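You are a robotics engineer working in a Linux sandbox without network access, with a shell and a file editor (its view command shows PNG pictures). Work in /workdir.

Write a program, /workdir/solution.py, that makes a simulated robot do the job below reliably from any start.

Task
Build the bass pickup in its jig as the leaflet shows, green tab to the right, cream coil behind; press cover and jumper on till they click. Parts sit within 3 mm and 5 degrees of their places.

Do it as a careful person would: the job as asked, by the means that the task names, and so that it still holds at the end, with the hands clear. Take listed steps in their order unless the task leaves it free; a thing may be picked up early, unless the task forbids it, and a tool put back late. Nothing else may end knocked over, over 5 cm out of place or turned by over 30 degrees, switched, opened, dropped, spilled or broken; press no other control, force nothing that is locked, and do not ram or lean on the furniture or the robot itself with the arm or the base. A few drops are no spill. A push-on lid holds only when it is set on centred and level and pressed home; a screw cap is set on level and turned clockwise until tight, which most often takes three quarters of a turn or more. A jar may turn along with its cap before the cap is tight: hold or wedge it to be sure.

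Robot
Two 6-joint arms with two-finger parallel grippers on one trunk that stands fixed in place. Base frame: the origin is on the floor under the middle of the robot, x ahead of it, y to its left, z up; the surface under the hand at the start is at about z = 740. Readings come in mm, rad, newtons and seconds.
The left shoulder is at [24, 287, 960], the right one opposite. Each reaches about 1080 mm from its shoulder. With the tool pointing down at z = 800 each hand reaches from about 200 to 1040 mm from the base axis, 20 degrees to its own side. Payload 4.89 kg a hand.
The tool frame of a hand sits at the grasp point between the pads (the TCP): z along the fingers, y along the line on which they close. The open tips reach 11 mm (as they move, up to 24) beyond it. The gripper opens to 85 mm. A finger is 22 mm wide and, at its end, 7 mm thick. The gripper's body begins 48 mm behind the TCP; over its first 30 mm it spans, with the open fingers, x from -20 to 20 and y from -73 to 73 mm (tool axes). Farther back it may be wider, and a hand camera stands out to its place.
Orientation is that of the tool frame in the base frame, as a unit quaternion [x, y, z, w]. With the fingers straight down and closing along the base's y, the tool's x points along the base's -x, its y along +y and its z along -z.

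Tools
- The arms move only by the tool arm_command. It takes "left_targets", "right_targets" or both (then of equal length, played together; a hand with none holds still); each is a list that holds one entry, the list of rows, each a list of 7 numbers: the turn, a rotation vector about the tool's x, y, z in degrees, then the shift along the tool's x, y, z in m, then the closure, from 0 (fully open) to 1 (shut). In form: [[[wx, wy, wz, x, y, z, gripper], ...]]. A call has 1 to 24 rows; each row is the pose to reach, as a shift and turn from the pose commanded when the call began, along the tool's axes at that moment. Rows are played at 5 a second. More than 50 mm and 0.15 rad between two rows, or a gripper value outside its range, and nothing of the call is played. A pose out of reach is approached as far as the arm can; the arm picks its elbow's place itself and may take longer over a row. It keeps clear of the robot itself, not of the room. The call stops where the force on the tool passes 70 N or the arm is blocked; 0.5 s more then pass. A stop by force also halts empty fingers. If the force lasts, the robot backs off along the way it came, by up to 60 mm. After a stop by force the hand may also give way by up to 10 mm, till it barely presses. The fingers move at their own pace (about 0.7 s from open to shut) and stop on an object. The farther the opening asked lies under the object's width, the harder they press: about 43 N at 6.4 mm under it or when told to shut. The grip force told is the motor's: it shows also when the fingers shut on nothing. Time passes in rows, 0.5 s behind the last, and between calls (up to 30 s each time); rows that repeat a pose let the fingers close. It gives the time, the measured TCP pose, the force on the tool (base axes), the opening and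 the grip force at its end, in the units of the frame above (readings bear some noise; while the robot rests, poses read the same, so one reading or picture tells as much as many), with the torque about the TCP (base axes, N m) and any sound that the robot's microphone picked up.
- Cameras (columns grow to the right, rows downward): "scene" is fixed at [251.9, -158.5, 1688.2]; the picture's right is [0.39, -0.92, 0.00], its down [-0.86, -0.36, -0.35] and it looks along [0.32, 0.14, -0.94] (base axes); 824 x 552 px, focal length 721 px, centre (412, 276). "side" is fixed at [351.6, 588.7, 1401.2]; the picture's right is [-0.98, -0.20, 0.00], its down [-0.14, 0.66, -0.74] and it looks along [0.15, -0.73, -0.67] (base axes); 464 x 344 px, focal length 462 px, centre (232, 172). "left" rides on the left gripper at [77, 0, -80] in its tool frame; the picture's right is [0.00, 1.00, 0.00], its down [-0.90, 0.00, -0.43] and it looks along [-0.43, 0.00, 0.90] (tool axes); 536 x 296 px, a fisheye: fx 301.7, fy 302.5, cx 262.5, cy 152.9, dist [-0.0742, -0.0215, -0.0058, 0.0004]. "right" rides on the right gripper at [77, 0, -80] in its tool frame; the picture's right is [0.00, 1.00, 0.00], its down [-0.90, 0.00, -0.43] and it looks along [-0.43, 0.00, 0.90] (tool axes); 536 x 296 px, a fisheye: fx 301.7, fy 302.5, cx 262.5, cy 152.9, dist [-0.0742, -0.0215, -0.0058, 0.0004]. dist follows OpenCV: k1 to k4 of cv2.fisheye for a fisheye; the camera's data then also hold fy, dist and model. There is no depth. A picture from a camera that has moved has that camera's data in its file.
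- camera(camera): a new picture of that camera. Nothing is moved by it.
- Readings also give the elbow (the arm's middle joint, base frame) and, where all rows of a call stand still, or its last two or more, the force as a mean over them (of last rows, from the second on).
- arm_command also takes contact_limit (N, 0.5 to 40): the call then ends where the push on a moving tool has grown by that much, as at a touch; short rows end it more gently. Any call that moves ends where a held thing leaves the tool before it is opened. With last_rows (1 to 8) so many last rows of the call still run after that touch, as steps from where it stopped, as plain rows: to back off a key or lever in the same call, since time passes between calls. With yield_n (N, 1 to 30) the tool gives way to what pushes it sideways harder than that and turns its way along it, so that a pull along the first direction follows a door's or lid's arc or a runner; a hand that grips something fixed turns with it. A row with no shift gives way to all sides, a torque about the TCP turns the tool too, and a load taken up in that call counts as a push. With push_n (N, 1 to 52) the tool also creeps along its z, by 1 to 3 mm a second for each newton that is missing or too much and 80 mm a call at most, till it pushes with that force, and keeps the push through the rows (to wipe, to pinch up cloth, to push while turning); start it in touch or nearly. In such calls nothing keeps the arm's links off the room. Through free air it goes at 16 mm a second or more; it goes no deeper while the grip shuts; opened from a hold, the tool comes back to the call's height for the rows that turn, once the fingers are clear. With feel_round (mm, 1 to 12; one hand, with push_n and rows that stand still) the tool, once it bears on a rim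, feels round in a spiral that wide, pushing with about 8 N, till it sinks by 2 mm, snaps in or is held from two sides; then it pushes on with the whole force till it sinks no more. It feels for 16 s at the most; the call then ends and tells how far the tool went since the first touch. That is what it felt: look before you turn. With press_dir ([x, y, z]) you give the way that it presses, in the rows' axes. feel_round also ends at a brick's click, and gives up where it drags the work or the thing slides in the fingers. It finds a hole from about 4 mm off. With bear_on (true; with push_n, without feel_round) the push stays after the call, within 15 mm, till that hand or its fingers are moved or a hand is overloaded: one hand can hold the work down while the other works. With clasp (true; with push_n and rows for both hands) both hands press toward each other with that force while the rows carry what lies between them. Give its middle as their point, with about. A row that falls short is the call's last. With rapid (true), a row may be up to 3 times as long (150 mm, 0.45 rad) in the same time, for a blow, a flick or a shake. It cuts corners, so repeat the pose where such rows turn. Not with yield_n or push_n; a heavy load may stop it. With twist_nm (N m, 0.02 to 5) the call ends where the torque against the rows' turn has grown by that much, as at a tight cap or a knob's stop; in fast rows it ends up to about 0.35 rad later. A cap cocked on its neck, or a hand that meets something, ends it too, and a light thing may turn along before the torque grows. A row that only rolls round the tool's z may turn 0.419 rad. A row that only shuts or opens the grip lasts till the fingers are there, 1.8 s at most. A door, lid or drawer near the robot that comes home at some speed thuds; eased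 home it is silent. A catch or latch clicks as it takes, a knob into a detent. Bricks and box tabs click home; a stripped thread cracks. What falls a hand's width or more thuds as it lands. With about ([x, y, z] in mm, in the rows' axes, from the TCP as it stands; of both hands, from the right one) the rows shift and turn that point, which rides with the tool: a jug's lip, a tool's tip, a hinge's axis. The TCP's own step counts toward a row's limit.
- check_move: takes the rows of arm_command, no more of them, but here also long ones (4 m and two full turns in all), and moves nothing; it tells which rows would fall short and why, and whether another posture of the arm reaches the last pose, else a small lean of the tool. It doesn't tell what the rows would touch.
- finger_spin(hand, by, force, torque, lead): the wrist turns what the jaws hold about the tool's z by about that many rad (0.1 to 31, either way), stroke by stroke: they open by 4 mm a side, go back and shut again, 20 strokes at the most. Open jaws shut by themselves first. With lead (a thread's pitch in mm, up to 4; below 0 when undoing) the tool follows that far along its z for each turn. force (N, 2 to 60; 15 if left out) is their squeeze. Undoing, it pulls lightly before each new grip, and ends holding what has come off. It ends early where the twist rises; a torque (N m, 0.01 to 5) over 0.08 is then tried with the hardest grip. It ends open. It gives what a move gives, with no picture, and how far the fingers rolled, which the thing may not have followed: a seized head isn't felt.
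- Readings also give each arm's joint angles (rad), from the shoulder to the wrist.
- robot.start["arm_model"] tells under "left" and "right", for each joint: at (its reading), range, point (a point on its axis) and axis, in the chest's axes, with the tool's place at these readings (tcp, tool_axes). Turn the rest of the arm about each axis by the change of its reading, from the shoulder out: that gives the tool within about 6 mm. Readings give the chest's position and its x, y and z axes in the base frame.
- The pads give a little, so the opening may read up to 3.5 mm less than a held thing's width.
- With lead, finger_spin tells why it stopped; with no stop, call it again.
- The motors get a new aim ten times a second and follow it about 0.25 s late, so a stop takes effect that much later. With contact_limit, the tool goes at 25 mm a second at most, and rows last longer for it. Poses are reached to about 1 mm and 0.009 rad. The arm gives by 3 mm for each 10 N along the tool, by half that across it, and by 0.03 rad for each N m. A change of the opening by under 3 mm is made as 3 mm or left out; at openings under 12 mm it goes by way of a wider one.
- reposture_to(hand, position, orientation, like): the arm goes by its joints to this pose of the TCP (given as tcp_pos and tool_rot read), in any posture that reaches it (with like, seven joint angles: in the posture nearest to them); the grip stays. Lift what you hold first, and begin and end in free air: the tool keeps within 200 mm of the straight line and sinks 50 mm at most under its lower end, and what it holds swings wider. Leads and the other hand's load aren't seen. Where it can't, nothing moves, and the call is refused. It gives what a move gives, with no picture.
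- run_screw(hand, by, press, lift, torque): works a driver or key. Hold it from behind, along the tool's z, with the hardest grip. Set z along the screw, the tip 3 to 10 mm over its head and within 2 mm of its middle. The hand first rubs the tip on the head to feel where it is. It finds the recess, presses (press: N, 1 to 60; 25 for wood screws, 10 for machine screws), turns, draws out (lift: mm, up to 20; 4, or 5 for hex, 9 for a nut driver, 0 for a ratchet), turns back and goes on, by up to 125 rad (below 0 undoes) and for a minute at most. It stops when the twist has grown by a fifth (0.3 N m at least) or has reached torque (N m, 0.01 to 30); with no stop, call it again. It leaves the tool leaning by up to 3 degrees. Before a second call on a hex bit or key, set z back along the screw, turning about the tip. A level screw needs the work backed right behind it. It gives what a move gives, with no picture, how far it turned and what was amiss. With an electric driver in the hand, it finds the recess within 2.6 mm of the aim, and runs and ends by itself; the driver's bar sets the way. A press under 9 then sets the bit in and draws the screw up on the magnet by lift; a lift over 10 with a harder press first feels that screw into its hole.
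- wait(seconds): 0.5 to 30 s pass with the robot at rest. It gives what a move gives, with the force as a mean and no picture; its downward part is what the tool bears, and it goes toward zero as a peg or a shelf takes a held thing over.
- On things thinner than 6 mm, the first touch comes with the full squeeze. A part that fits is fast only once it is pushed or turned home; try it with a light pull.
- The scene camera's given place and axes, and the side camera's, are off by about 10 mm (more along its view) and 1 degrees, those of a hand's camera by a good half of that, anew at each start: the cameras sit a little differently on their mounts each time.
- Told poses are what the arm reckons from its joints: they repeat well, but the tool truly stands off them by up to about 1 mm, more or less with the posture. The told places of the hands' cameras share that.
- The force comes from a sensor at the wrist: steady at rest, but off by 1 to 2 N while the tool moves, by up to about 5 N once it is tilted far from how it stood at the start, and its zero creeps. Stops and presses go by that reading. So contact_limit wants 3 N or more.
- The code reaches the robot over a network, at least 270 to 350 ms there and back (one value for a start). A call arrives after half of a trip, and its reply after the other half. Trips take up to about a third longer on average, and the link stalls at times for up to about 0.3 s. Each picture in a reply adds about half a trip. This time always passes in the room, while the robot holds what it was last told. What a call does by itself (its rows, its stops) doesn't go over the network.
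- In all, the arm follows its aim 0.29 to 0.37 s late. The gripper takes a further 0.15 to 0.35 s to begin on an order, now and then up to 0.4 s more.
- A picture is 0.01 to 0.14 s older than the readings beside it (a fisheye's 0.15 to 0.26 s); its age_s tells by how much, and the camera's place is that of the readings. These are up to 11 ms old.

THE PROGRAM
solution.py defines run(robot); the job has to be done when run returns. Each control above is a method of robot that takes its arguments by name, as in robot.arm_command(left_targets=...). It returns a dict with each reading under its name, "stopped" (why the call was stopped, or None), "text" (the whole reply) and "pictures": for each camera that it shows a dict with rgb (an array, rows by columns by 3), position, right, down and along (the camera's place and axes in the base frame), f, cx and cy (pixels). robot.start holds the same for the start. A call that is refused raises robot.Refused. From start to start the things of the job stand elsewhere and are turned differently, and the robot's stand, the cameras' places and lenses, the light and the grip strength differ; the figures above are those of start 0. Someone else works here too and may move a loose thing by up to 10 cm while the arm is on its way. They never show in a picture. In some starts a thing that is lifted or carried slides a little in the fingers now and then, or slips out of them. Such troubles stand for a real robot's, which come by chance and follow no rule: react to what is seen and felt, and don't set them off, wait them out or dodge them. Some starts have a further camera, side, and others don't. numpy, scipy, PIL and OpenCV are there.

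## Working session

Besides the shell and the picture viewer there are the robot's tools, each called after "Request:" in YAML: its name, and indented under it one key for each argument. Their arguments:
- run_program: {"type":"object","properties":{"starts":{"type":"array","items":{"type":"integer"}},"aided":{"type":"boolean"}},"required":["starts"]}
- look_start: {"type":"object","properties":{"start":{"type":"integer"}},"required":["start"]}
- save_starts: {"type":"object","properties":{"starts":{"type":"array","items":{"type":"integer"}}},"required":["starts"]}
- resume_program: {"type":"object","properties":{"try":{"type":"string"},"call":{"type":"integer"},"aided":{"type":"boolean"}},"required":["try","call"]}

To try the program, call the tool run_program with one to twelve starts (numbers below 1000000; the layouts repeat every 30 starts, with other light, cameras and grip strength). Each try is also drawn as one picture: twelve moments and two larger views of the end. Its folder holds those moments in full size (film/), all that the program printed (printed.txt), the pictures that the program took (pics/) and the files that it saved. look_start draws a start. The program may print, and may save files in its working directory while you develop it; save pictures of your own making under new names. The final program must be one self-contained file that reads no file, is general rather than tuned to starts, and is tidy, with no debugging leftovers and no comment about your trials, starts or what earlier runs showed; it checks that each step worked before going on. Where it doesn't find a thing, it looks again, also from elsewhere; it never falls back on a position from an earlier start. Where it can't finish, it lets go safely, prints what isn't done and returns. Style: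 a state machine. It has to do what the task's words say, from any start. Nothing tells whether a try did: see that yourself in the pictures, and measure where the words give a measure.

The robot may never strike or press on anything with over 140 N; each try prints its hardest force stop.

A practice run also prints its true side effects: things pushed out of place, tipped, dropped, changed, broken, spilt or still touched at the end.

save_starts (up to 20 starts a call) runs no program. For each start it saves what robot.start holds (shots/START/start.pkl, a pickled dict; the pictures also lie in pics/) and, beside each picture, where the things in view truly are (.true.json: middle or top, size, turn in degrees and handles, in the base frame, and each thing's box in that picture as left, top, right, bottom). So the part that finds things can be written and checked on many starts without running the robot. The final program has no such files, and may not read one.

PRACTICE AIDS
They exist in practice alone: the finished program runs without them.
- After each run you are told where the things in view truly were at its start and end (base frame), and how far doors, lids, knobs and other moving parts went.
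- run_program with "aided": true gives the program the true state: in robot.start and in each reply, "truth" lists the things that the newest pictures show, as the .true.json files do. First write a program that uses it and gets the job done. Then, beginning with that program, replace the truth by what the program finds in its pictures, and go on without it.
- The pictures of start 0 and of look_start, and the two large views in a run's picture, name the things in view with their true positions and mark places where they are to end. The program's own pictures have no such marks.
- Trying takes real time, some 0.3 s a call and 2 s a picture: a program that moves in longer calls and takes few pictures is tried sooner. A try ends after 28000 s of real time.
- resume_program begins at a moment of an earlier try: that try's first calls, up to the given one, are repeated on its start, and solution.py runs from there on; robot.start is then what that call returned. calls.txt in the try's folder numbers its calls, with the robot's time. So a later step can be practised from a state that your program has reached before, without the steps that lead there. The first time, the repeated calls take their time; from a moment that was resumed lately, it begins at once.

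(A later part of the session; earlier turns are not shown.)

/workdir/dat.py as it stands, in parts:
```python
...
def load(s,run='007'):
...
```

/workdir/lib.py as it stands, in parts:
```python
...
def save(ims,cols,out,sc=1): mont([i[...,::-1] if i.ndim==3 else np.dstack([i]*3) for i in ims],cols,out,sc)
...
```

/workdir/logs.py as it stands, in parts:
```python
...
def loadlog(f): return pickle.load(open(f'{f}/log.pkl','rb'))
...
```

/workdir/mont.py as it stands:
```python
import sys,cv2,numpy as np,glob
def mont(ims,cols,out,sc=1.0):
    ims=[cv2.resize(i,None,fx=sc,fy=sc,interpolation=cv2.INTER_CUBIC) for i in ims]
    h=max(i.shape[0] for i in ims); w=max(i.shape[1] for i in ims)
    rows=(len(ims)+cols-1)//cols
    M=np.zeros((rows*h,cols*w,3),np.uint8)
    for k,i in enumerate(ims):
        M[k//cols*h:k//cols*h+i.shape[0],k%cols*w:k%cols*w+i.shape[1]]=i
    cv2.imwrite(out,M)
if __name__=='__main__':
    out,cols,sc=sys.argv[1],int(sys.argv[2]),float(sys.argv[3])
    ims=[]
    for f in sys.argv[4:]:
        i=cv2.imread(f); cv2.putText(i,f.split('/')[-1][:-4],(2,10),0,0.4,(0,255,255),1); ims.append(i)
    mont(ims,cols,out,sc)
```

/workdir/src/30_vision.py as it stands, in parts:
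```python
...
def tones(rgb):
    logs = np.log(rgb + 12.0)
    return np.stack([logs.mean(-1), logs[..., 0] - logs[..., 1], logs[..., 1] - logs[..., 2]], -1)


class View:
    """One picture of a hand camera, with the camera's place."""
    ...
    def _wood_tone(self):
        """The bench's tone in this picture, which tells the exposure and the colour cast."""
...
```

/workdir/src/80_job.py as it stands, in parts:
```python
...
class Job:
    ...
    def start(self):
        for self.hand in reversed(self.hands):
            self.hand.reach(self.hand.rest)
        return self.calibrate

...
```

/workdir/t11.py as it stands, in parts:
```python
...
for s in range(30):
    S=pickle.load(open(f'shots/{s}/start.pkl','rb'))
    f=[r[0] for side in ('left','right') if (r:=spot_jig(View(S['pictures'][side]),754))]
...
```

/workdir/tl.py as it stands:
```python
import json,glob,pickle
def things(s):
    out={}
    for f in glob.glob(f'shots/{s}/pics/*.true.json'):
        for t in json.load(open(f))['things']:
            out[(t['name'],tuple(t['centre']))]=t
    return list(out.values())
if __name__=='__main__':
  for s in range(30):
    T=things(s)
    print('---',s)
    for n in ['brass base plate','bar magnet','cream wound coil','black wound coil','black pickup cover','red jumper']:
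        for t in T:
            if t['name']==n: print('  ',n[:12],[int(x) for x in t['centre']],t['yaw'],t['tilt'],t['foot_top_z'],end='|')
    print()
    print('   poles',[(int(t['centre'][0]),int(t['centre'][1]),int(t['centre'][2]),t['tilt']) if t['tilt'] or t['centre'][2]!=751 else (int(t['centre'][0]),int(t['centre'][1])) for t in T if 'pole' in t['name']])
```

```bash
cd /workdir; sed -n 1,270p src/80_job.py
```

```text
# ---------------------------------------------------------------- tipping a part, and the jumper's holes

PICK_LEAN = 55.0


def tipping(kind):
    """How a part is tipped onto its +x end: the grip's width, the tool's pose before, and the hold afterward."""
    half_length, width = kind.tipped.top / 2, kind.tipped.grips[0].width
    half_thickness = kind.tipped.model[0].rings[0][:, 0].max()
    before = pinch(width, half_length - 8.4, 9.7, 180, PICK_LEAN)
    return width, before, inverse(before) @ shift(half_length, 0, half_thickness) @ turn("y", -90)


def face_viewpoint(pose):
    """The tool pose for a close, low look at the lying jumper's +x face."""
    return pose @ raised(viewpoint(np.array([8, 0, 6.0]), 65, 180, PICK_LEAN - 90), 24)


def hole_contrast(view, pose):
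    """How much darker the lying jumper's +x face is where its two holes would be."""
    across, up = np.meshgrid(np.arange(-7, 7.01, 0.25), np.arange(2, 10.01, 0.25))
    points = apply(pose, np.dstack([np.full_like(up, 8), across, up]))
    face = np.log(sample(view.rgb[..., 0], view.project(points)) + 12)
    dips = cv2.GaussianBlur(face, (0, 0), 7) - cv2.GaussianBlur(face, (0, 0), 2.5)
    return max(min(dips[row, column - 12], dips[row, column + 12]) for row in range(11, 22) for column in range(25, 32))


def jumper_guesses(pose):
    """The ways in which the jumper may rest at that place, beginning with the one that the pose tells."""
    return [Thing(kind, pose @ turn("z", degrees)) for kind in (JUMPER_ON_SIDE, JUMPER_ON_EDGE) for degrees in (0, 90)]


# ---------------------------------------------------------------- the job

SPARE_OPENING = 7.0
MOST_SETBACKS = 9           # in any one step of the leaflet
NEIGHBOURS_SPACE = box((-600, -345), (-300, 300), (-15, 84), HIDDEN)


def hand_solids(opening, tool):
    return moved(fingers(opening) + HAND_BODY, tool)


class Job:
    """The state machine. Each state is a method that returns the next state."""

    def __init__(self, robot):
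        self.hands = [Hand(robot, side) for side in ("left", "right")]
        self.hand = None                    # the hand at work; the other one rests
        self.steps, self.built = leaflet_steps(), []
        self.bench_height = robot.start["chest position"][2] - 220.0
        self.fixtures, self.loose = [], []
        self.missed, self.blocked = [], []  # things that were not where they seemed; tool poses that met something
        self.part = self.grip = None
        self.hold = self.home = None        # the held part in the tool frame; the tool's pose with the part seated
        self.surveys = self.setbacks = 0

    # ---- what is where

    def assembly(self, steps=None):
        return [solid for step in (self.built if steps is None else steps)
                for solid in moved(step.kind.model, step.seat)]

    def obstacles(self):
        """All that the hand has to keep off, but for the part in work."""
        things = [thing for thing in self.fixtures + self.loose if thing is not self.part]
        return ([solid for thing in things for solid in thing.solids()]
                + moved(JIG + BOARD + self.assembly() + [NEIGHBOURS_SPACE], self.hand.jig))

    def supports(self, thing):
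        """The heights of all that the thing may rest on where it lies."""
        ground = moved(BOARD, self.hand.jig) + [solid for fixture in self.fixtures for solid in fixture.solids()]
        return [self.hand.jig[2, 3] - BOARD_HEIGHT] + [
            solid.rings[1][0, 2] for solid in ground
            if solid.clearance(np.r_[thing.pose[:2, 3], solid.middle[2]]) < thing.kind.model[0].radius]

    def doubts(self, thing):
        return sum(miss.kind.ready() is thing.kind.ready() and distance(miss.pose, thing.pose) < 12
                   for miss in self.missed)

    def expect(self, found, trouble):
        """Raises a setback, and remembers the place, if the part in work was not found there."""
        if not found:
            self.missed.append(copy.copy(self.part))
            raise Setback(f"the {self.part.kind.name} {trouble}")

    def find_again(self, guesses, views, reach):
        """Takes the guess that best agrees with the views for the part in work."""
        found = max((refine(guess, views, self.supports(guess), reach) for guess in guesses),
                    key=lambda thing: thing.quality)
        self.expect(found.quality > 0.35, "is not at its place")
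        self.part.kind, self.part.pose = found.kind, found.pose

    def hand_toward(self, y):
        return self.hands[0 if y > 0 else 1]

    def clear_spot(self, solids):
        """A pose on the bench with room for these solids either way round; best before the jig and mid-way between the arms."""
        bench, obstacles = self.hand.jig @ shift(z=-BOARD_HEIGHT), self.obstacles()
        solids = solids + moved(solids, turn("z", 180))
        places = sorted(itertools.product(range(-120, 241, 20), range(-115, 21, 15)),
                        key=lambda place: np.hypot(apply(bench, (*place, 0))[1], 2 * (place[1] + 100)))
        best, most = None, -np.inf
        for place in places:
            room = gap(moved(solids, bench @ shift(*place)), obstacles, 6)
            if room > most:
                best, most = bench @ shift(*place), room
            if most >= 6:
                break
        return best

    def plan_grip(self, hand, spare=False, keep_roll=None):
        """Chooses the grip that has the most room around it, and tells that room."""
        part = self.part
        obstacles = [solid for solid in self.obstacles() if solid.clearance(part.pose[:3, 3]) < 200]
        choices = part.kind.spare_grips() if spare else part.kind.grips
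        best, room_of_best, most = None, -np.inf, -np.inf
        for degrees, (rank, grip) in itertools.product(np.arange(0, 360, part.kind.period), enumerate(choices)):
            pose = part.pose @ turn("z", degrees)
            tool = pose @ grip.tool
            if hand.can_reach(tool) and not any(distance(tool, b) < 4 and angle(tool, b) < 20 for b in self.blocked):
                room = gap(hand_solids(grip.width + SPARE_OPENING, tool), obstacles, 5)
                roll = hand.roll(tool) - (-90 * hand.sign if keep_roll is None else keep_roll)
                merit = room + 4 * min(room - 1, 0) - 0.1 * rank - abs(roll) / (300 if keep_roll is None else 30)
                if merit > most:
                    best, room_of_best, most = (pose, grip), room, merit
        if best:
            part.pose, self.grip = best
        return room_of_best

    # ---- moving

    def use(self, hand):
        if self.hand not in (None, hand):
            self.travel(self.hand.rest)
        self.hand = hand

    def travel(self, goal):
        """Goes over all that lies on the bench and short of the leaflet, with a held part level."""
        farthest = self.hand.jig[0, 3] + 45 if self.hand.jig is not None else np.inf
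        lean = np.degrees(np.arcsin(self.hold[0, 2])) if self.holding() else 0
        self.hand.travel(goal, self.bench_height + 95, farthest, lean)

    def hover(self):
        """The tool pose over the chosen grip."""
        tool = self.part.pose @ self.grip.tool
        return raised(tool, max(30, self.bench_height + 72 - tool[2, 3]))

    def holding(self):
        return self.hold is not None and self.hand.opening > 5

    def lost_over_seat(self):
        """Whether the part has left the fingers so near its seat that it may have dropped onto it."""
        return (self.hold is not None and not self.holding() and self.home is not None
                and np.hypot(*difference(self.home, self.hand.pose)[:2]) < 6)

    def close_on(self, width, tool):
        """Comes down along the fingers onto the tool pose, and grips."""
        hand = self.hand
        hand.go(tool @ shift(z=-20), tool, pace=4, contact_limit=6)
        if distance(hand.pose, tool) > 2.5:
            self.blocked.append(tool)
            raise Setback(f"the fingers met something on their way to the {self.part.kind.name}")
        hand.set_opening(0)
        gripped = -5 < hand.opening - width < 2.5
        if not gripped:
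            hand.set_opening(width + SPARE_OPENING)
        self.expect(gripped, "is not between the fingers")

    def let_go(self, lift):
        hand = self.hand
        hand.set_opening(hand.opening + 6)
        self.hold = None
        hand.withdraw(lift)

    def put_down(self, needs=()):
        """Sets the held part on a clear spot, which also has room for what it needs there."""
        hand, part = self.hand, self.part
        spot = self.clear_spot([*part.kind.model, *hand_solids(hand.opening + 6, inverse(self.hold)), *needs])
        pose = min((spot, spot @ turn("z", 180)), key=lambda pose: abs(hand.roll(pose @ inverse(self.hold))))
        tool = pose @ inverse(self.hold)
        self.travel(raised(tool, 20))
        require(self.holding(), f"the {part.kind.name} slipped out")
        hand.go(raised(tool, -2), pace=2, contact_limit=4)
        self.let_go(30)
        part.pose = pose

    def detour(self, reason):
        """Counts a way round as a setback, so that the job can't go in circles."""
        self.setbacks += 1
        require(self.setbacks < MOST_SETBACKS, reason)

    # ---- states: getting ready

    def start(self):
        for self.hand in reversed(self.hands):
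            self.hand.reach(self.hand.rest)
        return self.calibrate

    def calibrate(self):
        """Measures a camera's place on its hand by the empty jig, and the jig's height by touch."""
        self.use(next(hand for hand in self.hands if hand.jig is None))
        hand, height = self.hand, self.bench_height + BOARD_HEIGHT
        hand.aim_opening(FULL_OPENING)
        for place in ((620, 30), (520, 30), (620, 170), (620, -110), (720, 30)):
            self.travel(viewpoint(np.array([*place, height]), 330))
            if spotted := spot_jig(hand.look(), height):
                break
        require(spotted, "the jig is not in view")
        views = []
        for yaw, offset, span in ((90, 20, 190), (90, -10, 270), (0, -30, 200), (0, 30, 190), (-90, 20, 190),
                                  (-90, -10, 270)):
            yaw = yaw * hand.sign + self.setbacks % 3 * 7
            self.travel(viewpoint(spotted[0][:3, 3] + rot("z", yaw) @ (offset, 0, 0), span, yaw))
            views.append(hand.look())
        hand.mount, jig = calibrate(views, height, 3)
        hand.aim_opening(17)
        touch = frame(jig[:3, 3]) @ pinch(17, 0, 0, -90 * hand.sign)
        hand.reach(raised(touch, 12))
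        require(not hand.go(raised(touch, -8), pace=1.5, contact_limit=4), "the jig's board was not felt")
        height = hand.pose[2, 3] - tip_length(hand.opening)
        hand.reach(raised(touch, 30))
        require(abs(height - jig[2, 3]) < 6, "something lies on the jig")
        hand.mount, hand.jig = calibrate(views, height, 0.02)
        self.bench_height = height - BOARD_HEIGHT
        return self.calibrate if any(hand.jig is None for hand in self.hands) else self.survey

    def survey(self):
        """Looks over the whole bench, each time from other places, and lists what lies there."""
        views, aside = [], ((0, 0), (30, 30), (-30, -20))[self.surveys % 3]
        for hand in sorted(self.hands, key=lambda other: other is not self.hand):
            self.use(hand)
            hand.aim_opening(FULL_OPENING)
            for x, y in ((75, 0), (225, 0), (225, -100), (75, -100), (75, -200), (225, -200)):
                self.travel(viewpoint(apply(hand.jig, (aside[0] - x * hand.sign, aside[1] + y, 256)), 0, 0, 5))
                views.append(hand.look())
        self.surveys += 1
        jig = self.hand.jig
        self.fixtures = self.fixtures or find_fixtures(views, jig)
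        hidden = [solid for thing in self.fixtures if thing.kind is STANDING_LEAFLET for solid in thing.solids()]
        hidden += moved(JIG + self.assembly(), jig)
        self.loose = find_parts(views, jig, [step.kind for step in self.steps], hidden, self.doubts)
        return self.choose

    # ---- states: fetching a part

    def choose(self):
        """Picks the part for the next step and the hand for it. Where it is hemmed in, it or a neighbour is moved first."""
        if not self.steps:
            return self.finish
        kind = self.steps[0].kind
        parts = [thing for thing in self.loose if thing.kind.ready() is kind]
        require(parts, f"no {kind.name} is in view")
        parts.sort(key=lambda thing: (self.doubts(thing), thing.kind is not kind,
                                      self.hand_toward(thing.pose[1, 3]) is not self.hand))
        neighbours = [thing for thing in self.loose
                      if thing not in parts and gap(thing.solids(), parts[0].solids(), 25) < 25]
        for things, spare, least_room in ((parts, False, 2), (parts, False, 0.5), (parts, True, 1),
                                          (neighbours, True, 1), (parts, True, -1.5)):
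            for side, self.part in itertools.product((1, -1), things):
                hand = self.hand_toward(side * self.part.pose[1, 3])
                if self.plan_grip(hand, spare) > least_room:
                    self.use(hand)
                    return self.approach
        raise Setback(f"there is no room to grip the {kind.name}")

    def approach(self):
        """Finds the part anew from over its grip and from aside of that."""
```

```bash
cd /workdir; sed -n 271,500p src/80_job.py; cat dev.py; cat logs.py lib.py; ls; ls runs | tr '\n' ' '; ls shots | tr '\n' ' '
```

```text
        hand, part, obstacles, hover = self.hand, self.part, self.obstacles(), self.hover()
        hand.aim_opening(self.grip.width + 14)
        self.travel(max((raised(hover, 35) @ shift(*way) for way in ((-50, 0), (-20, 45), (-20, -45), (20, 0))),
                        key=lambda pose: gap(hand_solids(self.grip.width + 14, pose), obstacles, 10)))
        views = [hand.look()]
        hand.reach(hover)
        views.append(hand.look())
        self.find_again(jumper_guesses(part.pose) if part.kind in (JUMPER_ON_SIDE, JUMPER_ON_EDGE) else [part], views, 9)
        if self.plan_grip(hand, not self.grip.fits, hand.roll(hover)) > (-0.5 if self.grip.fits else -2):
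            return self.grasp
        self.detour(f"there is no room to grip the {part.kind.name}")
        return self.choose

    def grasp(self):
        hand, tool, hover = self.hand, self.part.pose @ self.grip.tool, self.hover()
        hand.aim_opening(self.grip.width + SPARE_OPENING)
        if angle(hover, hand.aim) > 25:
            self.travel(hover)
        hand.reach(hover)
        self.close_on(self.grip.width, tool)
        x, _, z = difference(hand.pose, tool)[:3]
        self.hold = shift(x, 0, z) @ inverse(self.grip.tool)
        if not self.grip.fits:
            return self.move_aside
        return self.lay_down if self.part.kind.tipped else self.line_up

    def move_aside(self):
        self.put_down()
        self.detour(f"there is no room to grip the {self.steps[0].kind.name}")
        return self.choose

    # ---- states: standing a lying part up

    def lay_down(self):
        """Lays the part on a clear spot, pointing to the left or the right."""
        part = self.part
        width, before, hold = tipping(part.kind)
        self.put_down([solid for tool in (before, inverse(hold), part.kind.tipped.grips[0].tool)
                       for solid in hand_solids(width + SPARE_OPENING, tool)])
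        if part.pose[1, 0] * (part.pose[1, 3] + 40 * self.hand.sign) < 0:
            part.pose = part.pose @ turn("z", 180)
        return self.tip if part.kind is POLE_ON_SIDE else self.examine

    def examine(self):
        """Looks at the jumper's ends, to see how it rests and which end has the holes."""
        hand, part, ends = self.hand, self.part, []
        hand.aim_opening(FULL_OPENING)
        for laid in (part.pose, part.pose @ turn("z", 180)):
            self.travel(face_viewpoint(laid))
            view = hand.look()
            self.find_again(jumper_guesses(laid), [view], 16)
            if angle(laid, part.pose) > 45:
                self.detour("the jumper lies crosswise")
                require(self.plan_grip(hand) > -0.5, "there is no room to grip the jumper")
                return self.grasp
            if part.kind is JUMPER_ON_EDGE:
                self.detour("the jumper rests on a narrow face")
                return self.tip
            ends.append((hole_contrast(view, part.pose), part.pose))
            if ends[-1][0] > 0.1:
                break
        part.pose = max(ends, key=lambda end: end[0])[1]
        return self.tip

    def tip(self):
        """Grips the part with the hand leaning one way, and leans it the other way to set the part on its end.

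        The fingers first point to their arm's own side, which keeps the wrist high and over the bench.
        """
        self.use(self.hand_toward(self.part.pose[1, 0]))
        hand, part = self.hand, self.part
        width, before, hold = tipping(part.kind)
        hand.aim_opening(width + 14)
        self.travel(raised(part.pose @ before, 30))
        part.pose, match = fit(part.kind.model, part.pose, [hand.look()], (4, 4, 0.1, 0.02, 0.02, 8), 12)
        self.expect(match > 0.3, "is not at its place")
        hand.reach(part.pose @ before @ shift(z=-30))
        self.close_on(width, part.pose @ before)
        self.hold, part.kind = hold, part.kind.tipped
        tool = part.pose @ inverse(hold)
        hand.reach(raised(hand.aim, 25), raised(tool, 25), raised(tool, 10))
        require(self.holding(), f"the {part.kind.name} slipped out")
        hand.go(raised(tool, -3), pace=1.5, contact_limit=4)
        self.let_go(35)
        return self.choose

    # ---- states: fitting a part

    def check_hold(self, view):
        """Measures how the part sits in the fingers."""
        kind, guess = self.part.kind, view.tool @ self.hold
        require(self.holding(), f"the {kind.name} slipped out")
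        spin = 0.01 if kind.period == ROUND else 0.5
        pose, match = fit(kind.model, guess, [view], (2, 0.4, 0.2, 0.3, 0.2, spin), 8)
        if kind is STANDING_POLE and match < 0.55:
            return  # a pole's bright top does not stand out against every ground
        require(match > 0.35 and distance(guess, pose) < 2.5, f"the {kind.name} has slid in the fingers")
        self.hold = inverse(view.tool) @ pose

    def measure_stack(self, view, guides):
        """The plate's pose as these fitted parts show it, or the jig's while it is empty."""
        jig = self.hand.jig
        hidden = moved(self.part.kind.model, view.tool @ self.hold, HIDDEN)
        hidden += moved(self.assembly([step for step in self.built if step not in guides]), jig)
        if guides:
            hidden += moved(JIG, jig)
        pose, match = fit(self.assembly(guides) or JIG, jig, [view], (0.6, 0.6, 0.1, 0.02, 0.02, 0.4), 4, hidden)
        return pose if match > 0.3 else jig

    def line_up(self):
        """Carries the part over its seat, and finds by sight the tool pose at which it is home."""
        hand, step = self.hand, self.steps[0]
        around = moved(self.assembly() + JIG, hand.jig)

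        def merit(seat):
            tool = raised(hand.jig @ seat @ inverse(self.hold), step.release)
            return gap(hand_solids(self.grip.width + 6, tool), around, 1.5), -abs(hand.roll(tool))

        seat = max([step.seat] + [step.seat @ turn("z", 180)] * (step.kind.period < 360), key=merit)
        self.home, hand.clicked = hand.jig @ seat @ inverse(self.hold), False
        self.travel(raised(self.home, step.entry + 20))
        self.check_hold(hand.look())
        hand.reach(raised(hand.jig @ seat @ inverse(self.hold), step.entry + 6))
        view = hand.look()
        self.check_hold(view)
        self.home = self.measure_stack(view, [step.guide] if step.guide else self.built) @ seat @ inverse(self.hold)
        return self.insert

    def insert(self):
        """Lowers the part; where it catches on an edge, feels round for the way in."""
        hand, step = self.hand, self.steps[0]

        def height():
            return hand.pose[2, 3] - self.home[2, 3]

        hand.reach(raised(self.home, step.entry + 4))
        hand.reach(raised(self.home, step.entry + 2))
        hand.go(raised(self.home, step.release or -1.5), pace=2, contact_limit=8)
        for radius in (2, 4):
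            if height() > step.release + step.play and self.holding() and not hand.clicked:
                hand.push(10, feel_round=radius)
        guided = height() < max(step.release + step.play, step.entry - 5)
        require(guided or hand.clicked, f"the {step.kind.name} does not go onto its seat")
        self.let_go(22)
        return self.press

    def press(self):
        """Presses the part home with the finger tips, and feels that it is at its height."""
        hand, step = self.hand, self.steps[0]
        tool = min((hand.jig @ step.seat @ turn("z", degrees) @ step.press.tool for degrees in (0, 180)),
                   key=lambda pose: angle(pose, hand.aim))

        def height():
            return hand.pose[2, 3] - tool[2, 3]

        hand.set_opening(step.press.width)
        hand.reach(raised(tool, hand.aim[2, 3] - tool[2, 3]))
        hand.go(raised(tool, -4), pace=2, contact_limit=5)
        if 1.5 < height() < step.entry - 4:
            hand.push(10)
        for force in (15, 25, 35, 45, 52) * step.clicks:
            if not hand.clicked and abs(height()) < 2.5:
                hand.push(force)
        reached = height()
        hand.withdraw(22)
        require(reached > -2.5, f"the {step.kind.name} is not on its seat")
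        if reached > 1.5 or step.clicks and not hand.clicked:
            self.home = raised(self.home, max(reached - 3, step.release))
            return self.take_back
        self.built.append(self.steps.pop(0))
        self.loose.remove(self.part)
        self.setbacks, self.blocked, self.home = 0, [], None
        return self.choose

    def take_back(self):
        """Grips a part that has not gone home again, so that it can be fitted anew."""
        hand = self.hand
        hand.set_opening(self.grip.width + SPARE_OPENING)
        hand.reach(raised(self.home, hand.aim[2, 3] - self.home[2, 3]))
        self.close_on(self.grip.width, self.home)
        self.hold = inverse(self.grip.tool)
        raise Setback(f"the {self.part.kind.name} does not go home")

    # ---- states: the end, and setbacks

    def finish(self):
        self.use(None)
        print("The pickup is built.")

    def recover(self):
        """Gets the hand free and clear; a part that it still holds is set down."""
        self.hand.withdraw(30)
        if self.lost_over_seat():
            self.hold = None
            return self.press
        if set_down := self.holding():
            self.put_down()
            if self.part.kind is STANDING_JUMPER:
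                self.part.kind = JUMPER_ON_EDGE
        self.hold = None
        if self.setbacks >= MOST_SETBACKS:
            return self.give_up
        if set_down:
            return self.choose
        return self.survey if all(hand.jig is not None for hand in self.hands) else self.calibrate

    def give_up(self):
        """Lowers what the hand holds till it rests on something, lets go and tells what is left."""
        print("Not done:", ", ".join(step.kind.name for step in self.steps) or "taking the hands away")
        with contextlib.suppress(Setback, self.hand.robot.Refused):
            if self.holding():
                self.hand.go(raised(self.hand.aim, self.bench_height - self.hand.aim[2, 3]), pace=4, contact_limit=4)
                self.let_go(30)
            self.use(None)


def run(robot):
    job = Job(robot)
    state = job.start
    while state:
        try:
            state = state()
        except (Setback, robot.Refused) as trouble:
            print("Setback:", trouble)
            job.setbacks += 1
            state = job.recover if job.setbacks <= MOST_SETBACKS else job.give_up
import pickle,os,base64
np.set_printoptions(suppress=True,precision=2,linewidth=170)
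def P(T): return np.r_[T[:3,3],heading(T),tilt(T)]
LOG=[]; STATES=[]
RESUME=None
#RESUME#
_look=Hand.look
def look(self):
    import sys
    v=_look(self); got=self.robot.last
    p=dict(got['pictures'][self.side]); p['rgb']=cv2.imencode('.png',p['rgb'])[1]
    f=sys._getframe(1); tags=[]
    while f and len(tags)<3: tags.append(f.f_code.co_name); f=f.f_back
    j=JOB[0]
    LOG.append(dict(tags=tags,side=self.side,pic=p,tool=v.tool,opening=self.opening,mount=self.mount,jig=self.jig,truth=got.get('truth'),
        kind=j.part and j.part.kind.name,pose=j.part and j.part.pose,hold=j.hold,built=len(j.built)))
    print('   look',len(LOG)-1)
    return v
Hand.look=look
JOB=[]
import sys
_fit=fit
def fit(model,guess,views,spreads,reach=8,others=()):
    r=_fit(model,guess,views,spreads,reach,others); who=sys._getframe(1).f_code.co_name
    if who in('check_hold','measure_stack','tip'): print(who[-5:],difference(guess,r[0]),r[1])
    return r
_refine=refine
def refine(thing,views,supports,reach):
    r=_refine(thing,views,supports,reach)
    if reach>6: print('refine',r.kind.name,difference(thing.pose,r.pose),r.quality)
    return r
_hc=hole_contrast
def hole_contrast(v,p):
    r=_hc(v,p); print('holes',r); return r
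_play=Hand._play
def play(self,poses,**o):
    r=_play(self,poses,**o); j=JOB[0]; f=sys._getframe(1); names=[]
    while f and len(names)<6: names.append(f.f_code.co_name); f=f.f_back
    if o and j.steps:
        st=j.steps[0]
        if 'insert' in names: print('felt' if 'push_n' in o else 'down',self.pose[2,3]-j.home[2,3]-st.release,difference(j.home,self.pose),self.force,self.reply['stopped'])
        elif 'press' in names: print('push' if 'push_n' in o else 'touch',o.get('push_n',''),self.pose[2,3]-(self.jig@st.seat@st.press.tool)[2,3],self.force,self.clicked)
    return r
Hand._play=play
_so=Hand.set_opening
def so(self,o):
    _so(self,o)
    if o==0 and sys._getframe(1).f_code.co_name=='close_on': print('grip',self.opening)
Hand.set_opening=so
_det=Job.detour
def det(self,reason): print('Detour',reason); _det(self,reason)
Job.detour=det
_fp=find_parts
def find_parts(*a):
    r=_fp(*a); print('found',', '.join(f'{t.kind.name[:5]} {t.quality:.2f}' for t in r)); return r
class Counting:
    def __init__(s,robot): s.r=robot; s.n=0; s.start=robot.start; s.Refused=robot.Refused; s.last=robot.start
    def __getattr__(s,name):
        def call(**k):
            s.n+=1; s.last=getattr(s.r,name)(**k)
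            for l in s.last['text'].split('\n'):
                if 'sound' in l.lower() or 'heard' in l.lower(): print('   ~',l)
            return s.last
        return call
KINDS={k.name:k for k in list(globals().values()) if isinstance(k,Kind)}
def snap(j):
    th=lambda t:(t.kind.name,t.pose,t.quality)
    return dict(hands=[{k:v for k,v in h.__dict__.items() if k not in('robot','reply')} for h in j.hands],hand=j.hand and j.hands.index(j.hand),
      built=len(j.built),bench=j.bench_height,fixtures=[th(t) for t in j.fixtures],loose=[th(t) for t in j.loose],
      part=j.loose.index(j.part) if j.part in j.loose else None,grip=j.grip and (j.grip.width,j.grip.tool,j.grip.fits),hold=j.hold,home=j.home,surveys=j.surveys)
def restore(robot,d):
    r=Counting(robot)
    hs=[]
    for x in d['hands']:
        h=Hand.__new__(Hand); h.__dict__.update(x); h.robot=r; h.reply=robot.start; hs.append(h)
    g=globals(); H=g['Hand']; it=iter(hs); g['Hand']=lambda *a: next(it)
    r.start=dict(robot.start); r.start.setdefault('chest position',[0,0,960])
    j=_Job(r); g['Hand']=H
    th=lambda t:Thing(KINDS[t[0]],t[1],t[2])
    j.hand=None if d['hand'] is None else j.hands[d['hand']]; j.built,j.steps=j.steps[:d['built']],j.steps[d['built']:]
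    j.bench_height=d['bench']; j.fixtures=[th(t) for t in d['fixtures']]; j.loose=[th(t) for t in d['loose']]
    j.part=None if d['part'] is None else j.loose[d['part']]; j.grip=d['grip'] and Grip(*d['grip']); j.hold=d['hold']; j.home=d['home']; j.surveys=d['surveys']
    r.n=d['calls']
    return j
_Job=Job
STATE_NAMES='start calibrate survey choose approach grasp move_aside lay_down examine tip line_up insert press take_back inspect finish recover give_up'.split()
def _wrap(name):
    f=getattr(_Job,name)
    def g(self):
        r=self.hands[0].robot
        print('--',name,self.part and self.part.kind.name,self.hand and self.hand.side,'call',r.n,'t',int(r.last.get('clock',0)))
        STATES.append(dict(snap(self),state=name,calls=r.n))
        return f(self)
    setattr(_Job,name,g)
for _n in STATE_NAMES:
    if hasattr(_Job,_n): _wrap(_n)
def Job(robot):
    if RESUME:
        d=pickle.loads(base64.b64decode(RESUME)); j=restore(robot,d); j.start=getattr(j,d['state'])
    else: j=_Job(Counting(robot))
    JOB.append(j); return j
_run=run
def run(robot):
    import builtins,io,traceback
    out=io.StringIO(); pr=builtins.print
    def p(*a): pr(*[f'{x:.2f}' if isinstance(x,(float,np.floating)) else x for x in a],file=out)
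    globals()['print']=p
    try: _run(robot)
    except Exception: out.write(traceback.format_exc())
    finally:
        pickle.dump(LOG,open('log.pkl','wb')); pickle.dump(STATES,open('states.pkl','wb')); open('dev.txt','w').write(out.getvalue())
        pr('\n'.join([l[:110] for l in out.getvalue().split('\n') if l.startswith(('Setback','Detour','The ','Not ','Trace')) or 'Error' in l][-8:]))
from lib import *
from tl import things
NAME={'base plate':'brass base plate','bar magnet':'bar magnet','black coil':'black wound coil','cream coil':'cream wound coil','pole piece':'steel pole piece','lying pole piece':'steel pole piece','cover':'black pickup cover','jumper':'red jumper','lying jumper':'red jumper'}
def loadlog(f): return pickle.load(open(f'{f}/log.pkl','rb'))
def mk(o):
    p=dict(o['pic']); p['rgb']=cv2.imdecode(p['rgb'],1)
    v=View(p,o['mount']); v.tool=o['tool']; v.fingers=moved(fingers(o['opening']),v.tool); v.raw=p['rgb']; return v
def judge(th,T):
    best=None
    for t in T:
        if t['name']!=NAME[th.kind.name] or (t['tilt']==90)!=('lying' in th.kind.name): continue
        c=apply(th.pose,(10,0,12.5)) if th.kind is BASE_PLATE else apply(th.pose,(0,0,(t['foot_top_z'][1]-t['foot_top_z'][0])/2))
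        d=c-t['centre']; a=(heading(th.pose)-t['yaw']+th.kind.period/2)%th.kind.period-th.kind.period/2
        if th.kind.period==ROUND: a=0
        if np.linalg.norm(d[:2])<4: best=np.r_[d,a,tilt(th.pose)-t['tilt']%90]
    return best
import glob,pickle,sys,time,json
for _f in sorted(glob.glob('/workdir/src/*.py')): exec(compile(open(_f).read(),_f,'exec'))
np.set_printoptions(suppress=True,precision=2,linewidth=170)
from mont import mont
COL={ANY:(0,0,0),WOOD:(120,90,60),RED:(255,0,0),GREEN:(0,255,0),BRASS:(255,220,0),BLACK:(20,20,20),GREY:(0,0,0),STEEL:(0,255,255),CREAM:(255,200,220),COPPER:(255,110,0),SLATE:(60,60,255),WHITE:(255,255,255),HOLE:(0,0,0),HIDDEN:(0,0,0)}
def classim(v): return (v.colours@np.array([COL[k] for k in range(HIDDEN+1)],np.float32)).astype(np.uint8)
def draw(v,model,pose,sc=4,others=(),pad=12,crop=True,im=None):
    e=Edges(v,model,pose,3,others)
    base=(255*(np.clip(v.rgb,0,255)/255)**0.75).astype(np.uint8)
    if im is None: im=cv2.resize(base,None,fx=sc,fy=sc,interpolation=cv2.INTER_CUBIC)
    m=(e.strengths*np.exp(-(e.offsets/1.5)**2)).max(1) if len(e.points) else []
    for p,w in zip(e.pixels,m):
        q=((p+0.5)*sc-0.5).round().astype(int); im[q[1]:q[1]+2,q[0]:q[0]+2]=(0,255,0) if w>0.4 else (255,0,255)
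    if crop:
        px=v.project(np.vstack([s.points for s in moved(model,pose)]))
        a=np.clip(px.min(0)-pad,0,v.size-20).astype(int)*sc; b=np.clip(px.max(0)+pad,20,v.size).astype(int)*sc
        im=im[a[1]:b[1],a[0]:b[0]]
    return im
def save(ims,cols,out,sc=1): mont([i[...,::-1] if i.ndim==3 else np.dstack([i]*3) for i in ims],cols,out,sc)
def P(T): return np.r_[T[:3,3],heading(T),tilt(T)]
base.py
cal0.py
cal12r.npy
cal12r2.npy
cal12r3.npy
dat.py
datarun.py
dev.py
geo.py
jigs.pkl
lib.py
logs.py
mk.sh
mont.py
off.py
old
phys.py
pics
rs.py
runs
sb.py
sh.sh
shots
solution.py
src
src_bak_016
st.py
start0
surveyrun.py
t1.py
t10.py
t11.py
t12.py
t13.py
t14.py
t15.py
t16.py
t17.py
t18.py
t2.py
t20.py
t21.py
t22.py
t23.py
t24.py
t25.py
t26.py
t27.py
t28.py
t3.py
t4.py
t5.py
t6.py
t7.py
t8.py
t9.py
tl.py
tones.pkl
v
003_start24 004_start12 005_start12 006_start12 007_start0 007_start1 007_start11 007_start2 007_start24 007_start8 008_start16 009_start16 010_start17 010_start19 010_start25 010_start26 010_start27 010_start28 010_start29 010_start4 011_start16 012_start16 013_start16 013_start3 014_start16 015_start11 015_start25 015_start26 015_start3 016_start0 016_start1 016_start10 016_start11 016_start13 016_start17 016_start19 016_start2 016_start24 016_start4 016_start6 016_start8 017_start13 018_start10 018_start13 018_start14 018_start15 018_start18 018_start20 018_start21 018_start22 018_start4 018_start5 018_start7 018_start9 019_start30 019_start31 019_start32 019_start33 019_start36 019_start42 019_start46 019_start53 019_start55 019_start57 019_start58 019_start59 0 1 10 11 12 13 14 15 16 17 18 19 2 20 21 22 23 24 25 26 27 28 29 3 4 5 6 7 8 9 
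```

Request:
save_starts:
  starts: [100,101,102,103,104,105,106,107,108,109,110,111,112,113,114,115,116,117,118,119]

```text
shots/100: start.pkl, pics/000_scene.true.json, pics/000_right.true.json, pics/000_left.true.json, pics/000_side.true.json
shots/101: start.pkl, pics/000_scene.true.json, pics/000_right.true.json, pics/000_left.true.json, pics/000_side.true.json
shots/102: start.pkl, pics/000_scene.true.json, pics/000_right.true.json, pics/000_left.true.json, pics/000_side.true.json
shots/103: start.pkl, pics/000_scene.true.json, pics/000_right.true.json, pics/000_left.true.json, pics/000_side.true.json
shots/104: start.pkl, pics/000_scene.true.json, pics/000_right.true.json, pics/000_left.true.json, pics/000_side.true.json
shots/105: start.pkl, pics/000_scene.true.json, pics/000_right.true.json, pics/000_left.true.json, pics/000_side.true.json
shots/106: start.pkl, pics/000_scene.true.json, pics/000_right.true.json, pics/000_left.true.json, pics/000_side.true.json
shots/107: start.pkl, pics/000_scene.true.json, pics/000_right.true.json, pics/000_left.true.json, pics/000_side.true.json
shots/108: start.pkl, pics/000_scene.true.json, pics/000_right.true.json, pics/000_left.true.json, pics/000_side.true.json
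shots/109: start.pkl, pics/000_scene.true.json, pics/000_right.true.json, pics/000_left.true.json, pics/000_side.true.json
shots/110: start.pkl, pics/000_scene.true.json, pics/000_right.true.json, pics/000_left.true.json, pics/000_side.true.json
shots/111: start.pkl, pics/000_scene.true.json, pics/000_right.true.json, pics/000_left.true.json, pics/000_side.true.json
shots/112: start.pkl, pics/000_scene.true.json, pics/000_right.true.json, pics/000_left.true.json, pics/000_side.true.json
shots/113: start.pkl, pics/000_scene.true.json, pics/000_right.true.json, pics/000_left.true.json, pics/000_side.true.json
shots/114: start.pkl, pics/000_scene.true.json, pics/000_right.true.json, pics/000_left.true.json, pics/000_side.true.json
shots/115: start.pkl, pics/000_scene.true.json, pics/000_right.true.json, pics/000_left.true.json, pics/000_side.true.json
shots/116: start.pkl, pics/000_scene.true.json, pics/000_right.true.json, pics/000_left.true.json, pics/000_side.true.json
shots/117: start.pkl, pics/000_scene.true.json, pics/000_right.true.json, pics/000_left.true.json, pics/000_side.true.json
shots/118: start.pkl, pics/000_scene.true.json, pics/000_right.true.json, pics/000_left.true.json, pics/000_side.true.json
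shots/119: start.pkl, pics/000_scene.true.json, pics/000_right.true.json, pics/000_left.true.json, pics/000_side.true.json
```

```bash
cd /workdir; cat > t30.py <<'E'
from logs import *
import sys
for f in sys.argv[1:]:
    L=loadlog(f); out=[]
    for side in('left','right'):
        T=[]
        for o in L:
            if o['side']!=side: continue
            rgb=cv2.imdecode(o['pic']['rgb'],1).astype(np.float32)
            v=View.__new__(View); v.tones=tones(cv2.GaussianBlur(rgb,(0,0),0.7)); T.append(v._wood_tone())
        T=np.array(T)
        if len(T): out.append(f'{side[0]} n{len(T)} med {np.median(T,0)} lo {T.min(0)} hi {T.max(0)}')
    print(f[5:],*out)
E
python3 t30.py runs/019_* runs/018_*
```

```text
019_start30 l n38 med [5.06 0.19 0.31] lo [4.8  0.18 0.29] hi [5.17 0.21 0.34] r n49 med [4.94 0.26 0.35] lo [4.71 0.25 0.32] hi [5.02 0.27 0.36]
019_start31 l n50 med [5.07 0.22 0.27] lo [4.85 0.2  0.25] hi [5.21 0.24 0.32] r n37 med [4.76 0.23 0.27] lo [4.61 0.2  0.24] hi [5.03 0.23 0.29]
019_start32 l n46 med [4.97 0.27 0.36] lo [4.86 0.27 0.35] hi [5.08 0.29 0.39] r n41 med [4.84 0.31 0.41] lo [4.72 0.29 0.38] hi [5.1  0.32 0.42]
019_start33 l n45 med [4.93 0.29 0.4 ] lo [4.82 0.27 0.35] hi [5.07 0.3  0.44] r n55 med [4.6  0.3  0.39] lo [4.3  0.26 0.34] hi [4.84 0.3  0.42]
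019_start36 l n49 med [4.95 0.31 0.36] lo [4.76 0.29 0.33] hi [5.04 0.33 0.38] r n37 med [4.78 0.29 0.36] lo [4.58 0.26 0.31] hi [5.06 0.3  0.37]
019_start42 l n34 med [4.92 0.25 0.37] lo [4.78 0.24 0.35] hi [5.04 0.26 0.39] r n53 med [4.79 0.22 0.34] lo [4.62 0.21 0.33] hi [5.01 0.23 0.36]
019_start46 l n45 med [5.08 0.31 0.22] lo [4.8  0.3  0.21] hi [5.14 0.31 0.23]
019_start53 l n51 med [4.96 0.28 0.38] lo [4.65 0.27 0.34] hi [5.09 0.31 0.41] r n54 med [4.87 0.25 0.35] lo [4.63 0.22 0.3 ] hi [5.1  0.26 0.37]
019_start55 l n70 med [4.86 0.26 0.34] lo [4.65 0.25 0.31] hi [4.97 0.28 0.36] r n54 med [4.92 0.25 0.33] lo [4.66 0.23 0.3 ] hi [5.04 0.26 0.34]
019_start57 l n89 med [4.89 0.2  0.32] lo [4.67 0.19 0.3 ] hi [5.01 0.22 0.33] r n126 med [5.01 0.25 0.34] lo [4.65 0.24 0.31] hi [5.2  0.27 0.36]
019_start58 l n41 med [4.95 0.29 0.37] lo [4.78 0.28 0.34] hi [5.11 0.3  0.39] r n46 med [4.89 0.26 0.35] lo [4.78 0.24 0.31] hi [5.16 0.27 0.35]
019_start59 l n49 med [4.85 0.17 0.27] lo [4.71 0.16 0.25] hi [5.   0.18 0.3 ] r n37 med [4.68 0.26 0.34] lo [4.41 0.24 0.3 ] hi [4.91 0.27 0.35]
018_start10 l n69 med [4.9  0.23 0.33] lo [4.76 0.22 0.31] hi [4.98 0.24 0.34] r n63 med [4.78 0.23 0.33] lo [4.66 0.22 0.31] hi [4.9  0.23 0.34]
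018_start13 l n56 med [4.9  0.22 0.34] lo [4.69 0.21 0.3 ] hi [5.03 0.24 0.37] r n61 med [4.74 0.25 0.37] lo [4.57 0.23 0.33] hi [4.87 0.26 0.4 ]
018_start14 l n55 med [4.98 0.23 0.35] lo [4.8  0.22 0.33] hi [5.14 0.25 0.38] r n59 med [4.86 0.21 0.35] lo [4.59 0.19 0.31] hi [5.   0.22 0.36]
018_start15 l n53 med [5.01 0.24 0.33] lo [4.83 0.22 0.3 ] hi [5.12 0.25 0.36] r n41 med [4.87 0.24 0.38] lo [4.61 0.22 0.33] hi [5.12 0.25 0.39]
018_start18 l n81 med [5.09 0.26 0.38] lo [4.9  0.24 0.34] hi [5.18 0.27 0.41] r n73 med [4.93 0.25 0.37] lo [4.79 0.22 0.33] hi [5.07 0.26 0.4 ]
018_start20 l n65 med [4.96 0.27 0.32] lo [4.84 0.25 0.28] hi [5.11 0.28 0.36] r n43 med [4.84 0.24 0.35] lo [4.76 0.22 0.3 ] hi [4.97 0.25 0.36]
018_start21 l n44 med [5.05 0.26 0.34] lo [4.9  0.25 0.31] hi [5.17 0.28 0.37] r n56 med [4.94 0.27 0.33] lo [4.76 0.26 0.31] hi [5.18 0.28 0.35]
018_start22 l n39 med [4.92 0.28 0.33] lo [4.8  0.26 0.3 ] hi [5.04 0.29 0.36] r n61 med [4.78 0.27 0.35] lo [4.58 0.24 0.3 ] hi [4.98 0.28 0.36]
018_start4 l n42 med [5.04 0.16 0.29] lo [4.83 0.16 0.26] hi [5.22 0.18 0.31] r n45 med [4.92 0.26 0.36] lo [4.71 0.24 0.33] hi [5.16 0.27 0.37]
018_start5 l n53 med [5.03 0.26 0.36] lo [4.88 0.25 0.34] hi [5.12 0.28 0.41] r n33 med [4.78 0.26 0.38] lo [4.6  0.25 0.36] hi [4.96 0.28 0.39]
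018_start7 l n45 med [4.82 0.23 0.33] lo [4.63 0.22 0.3 ] hi [4.9  0.25 0.36] r n41 med [4.79 0.28 0.35] lo [4.64 0.26 0.32] hi [4.88 0.28 0.36]
018_start9 l n52 med [4.98 0.28 0.43] lo [4.82 0.27 0.41] hi [5.06 0.3  0.46] r n63 med [4.88 0.26 0.42] lo [4.71 0.24 0.4 ] hi [5.06 0.27 0.44]
```

Request:
save_starts:
  starts: [46,120,121,122,123,124,125,126,127,128,129,130,131,132,133,134,135,136,137,138]

```text
shots/46: start.pkl, pics/000_scene.true.json, pics/000_right.true.json, pics/000_left.true.json, pics/000_side.true.json
shots/120: start.pkl, pics/000_scene.true.json, pics/000_right.true.json, pics/000_left.true.json, pics/000_side.true.json
shots/121: start.pkl, pics/000_scene.true.json, pics/000_right.true.json, pics/000_left.true.json, pics/000_side.true.json
shots/122: start.pkl, pics/000_scene.true.json, pics/000_right.true.json, pics/000_left.true.json, pics/000_side.true.json
shots/123: start.pkl, pics/000_scene.true.json, pics/000_right.true.json, pics/000_left.true.json, pics/000_side.true.json
shots/124: start.pkl, pics/000_scene.true.json, pics/000_right.true.json, pics/000_left.true.json, pics/000_side.true.json
shots/125: start.pkl, pics/000_scene.true.json, pics/000_right.true.json, pics/000_left.true.json, pics/000_side.true.json
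shots/126: start.pkl, pics/000_scene.true.json, pics/000_right.true.json, pics/000_left.true.json, pics/000_side.true.json
shots/127: start.pkl, pics/000_scene.true.json, pics/000_right.true.json, pics/000_left.true.json, pics/000_side.true.json
shots/128: start.pkl, pics/000_scene.true.json, pics/000_right.true.json, pics/000_left.true.json, pics/000_side.true.json
shots/129: start.pkl, pics/000_scene.true.json, pics/000_right.true.json, pics/000_left.true.json, pics/000_side.true.json
shots/130: start.pkl, pics/000_scene.true.json, pics/000_right.true.json, pics/000_left.true.json, pics/000_side.true.json
shots/131: start.pkl, pics/000_scene.true.json, pics/000_right.true.json, pics/000_left.true.json, pics/000_side.true.json
shots/132: start.pkl, pics/000_scene.true.json, pics/000_right.true.json, pics/000_left.true.json, pics/000_side.true.json
shots/133: start.pkl, pics/000_scene.true.json, pics/000_right.true.json, pics/000_left.true.json, pics/000_side.true.json
shots/134: start.pkl, pics/000_scene.true.json, pics/000_right.true.json, pics/000_left.true.json, pics/000_side.true.json
shots/135: start.pkl, pics/000_scene.true.json, pics/000_right.true.json, pics/000_left.true.json, pics/000_side.true.json
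shots/136: start.pkl, pics/000_scene.true.json, pics/000_right.true.json, pics/000_left.true.json, pics/000_side.true.json
shots/137: start.pkl, pics/000_scene.true.json, pics/000_right.true.json, pics/000_left.true.json, pics/000_side.true.json
shots/138: start.pkl, pics/000_scene.true.json, pics/000_right.true.json, pics/000_left.true.json, pics/000_side.true.json
```

Request:
save_starts:
  starts: [139,140,141,142,143,144,145,146,147,148,149,150,151,152,153,154,155,156,157,158]

```text
shots/139: start.pkl, pics/000_scene.true.json, pics/000_right.true.json, pics/000_left.true.json, pics/000_side.true.json
shots/140: start.pkl, pics/000_scene.true.json, pics/000_right.true.json, pics/000_left.true.json, pics/000_side.true.json
shots/141: start.pkl, pics/000_scene.true.json, pics/000_right.true.json, pics/000_left.true.json, pics/000_side.true.json
shots/142: start.pkl, pics/000_scene.true.json, pics/000_right.true.json, pics/000_left.true.json, pics/000_side.true.json
shots/143: start.pkl, pics/000_scene.true.json, pics/000_right.true.json, pics/000_left.true.json, pics/000_side.true.json
shots/144: start.pkl, pics/000_scene.true.json, pics/000_right.true.json, pics/000_left.true.json, pics/000_side.true.json
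shots/145: start.pkl, pics/000_scene.true.json, pics/000_right.true.json, pics/000_left.true.json, pics/000_side.true.json
shots/146: start.pkl, pics/000_scene.true.json, pics/000_right.true.json, pics/000_left.true.json, pics/000_side.true.json
shots/147: start.pkl, pics/000_scene.true.json, pics/000_right.true.json, pics/000_left.true.json, pics/000_side.true.json
shots/148: start.pkl, pics/000_scene.true.json, pics/000_right.true.json, pics/000_left.true.json, pics/000_side.true.json
shots/149: start.pkl, pics/000_scene.true.json, pics/000_right.true.json, pics/000_left.true.json, pics/000_side.true.json
shots/150: start.pkl, pics/000_scene.true.json, pics/000_right.true.json, pics/000_left.true.json, pics/000_side.true.json
shots/151: start.pkl, pics/000_scene.true.json, pics/000_right.true.json, pics/000_left.true.json, pics/000_side.true.json
shots/152: start.pkl, pics/000_scene.true.json, pics/000_right.true.json, pics/000_left.true.json, pics/000_side.true.json
shots/153: start.pkl, pics/000_scene.true.json, pics/000_right.true.json, pics/000_left.true.json, pics/000_side.true.json
shots/154: start.pkl, pics/000_scene.true.json, pics/000_right.true.json, pics/000_left.true.json, pics/000_side.true.json
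shots/155: start.pkl, pics/000_scene.true.json, pics/000_right.true.json, pics/000_left.true.json, pics/000_side.true.json
shots/156: start.pkl, pics/000_scene.true.json, pics/000_right.true.json, pics/000_left.true.json, pics/000_side.true.json
shots/157: start.pkl, pics/000_scene.true.json, pics/000_right.true.json, pics/000_left.true.json, pics/000_side.true.json
shots/158: start.pkl, pics/000_scene.true.json, pics/000_right.true.json, pics/000_left.true.json, pics/000_side.true.json
```

```bash
cd /workdir; cat > t31.py <<'E'
from lib import *
ims=[]
for s in [46]+list(range(100,159)):
    st=pickle.load(open(f'shots/{s}/start.pkl','rb'))
    for side in('left','right'):
        im=cv2.resize(st['pictures'][side]['rgb'],(148,82),interpolation=cv2.INTER_AREA); cv2.putText(im,f'{s}{side[0]}',(2,12),0,0.4,(0,255,0),1); ims.append(im)
save(ims,10,'v/a.png')
E
python3 t31.py
```

```text
(no output)
```

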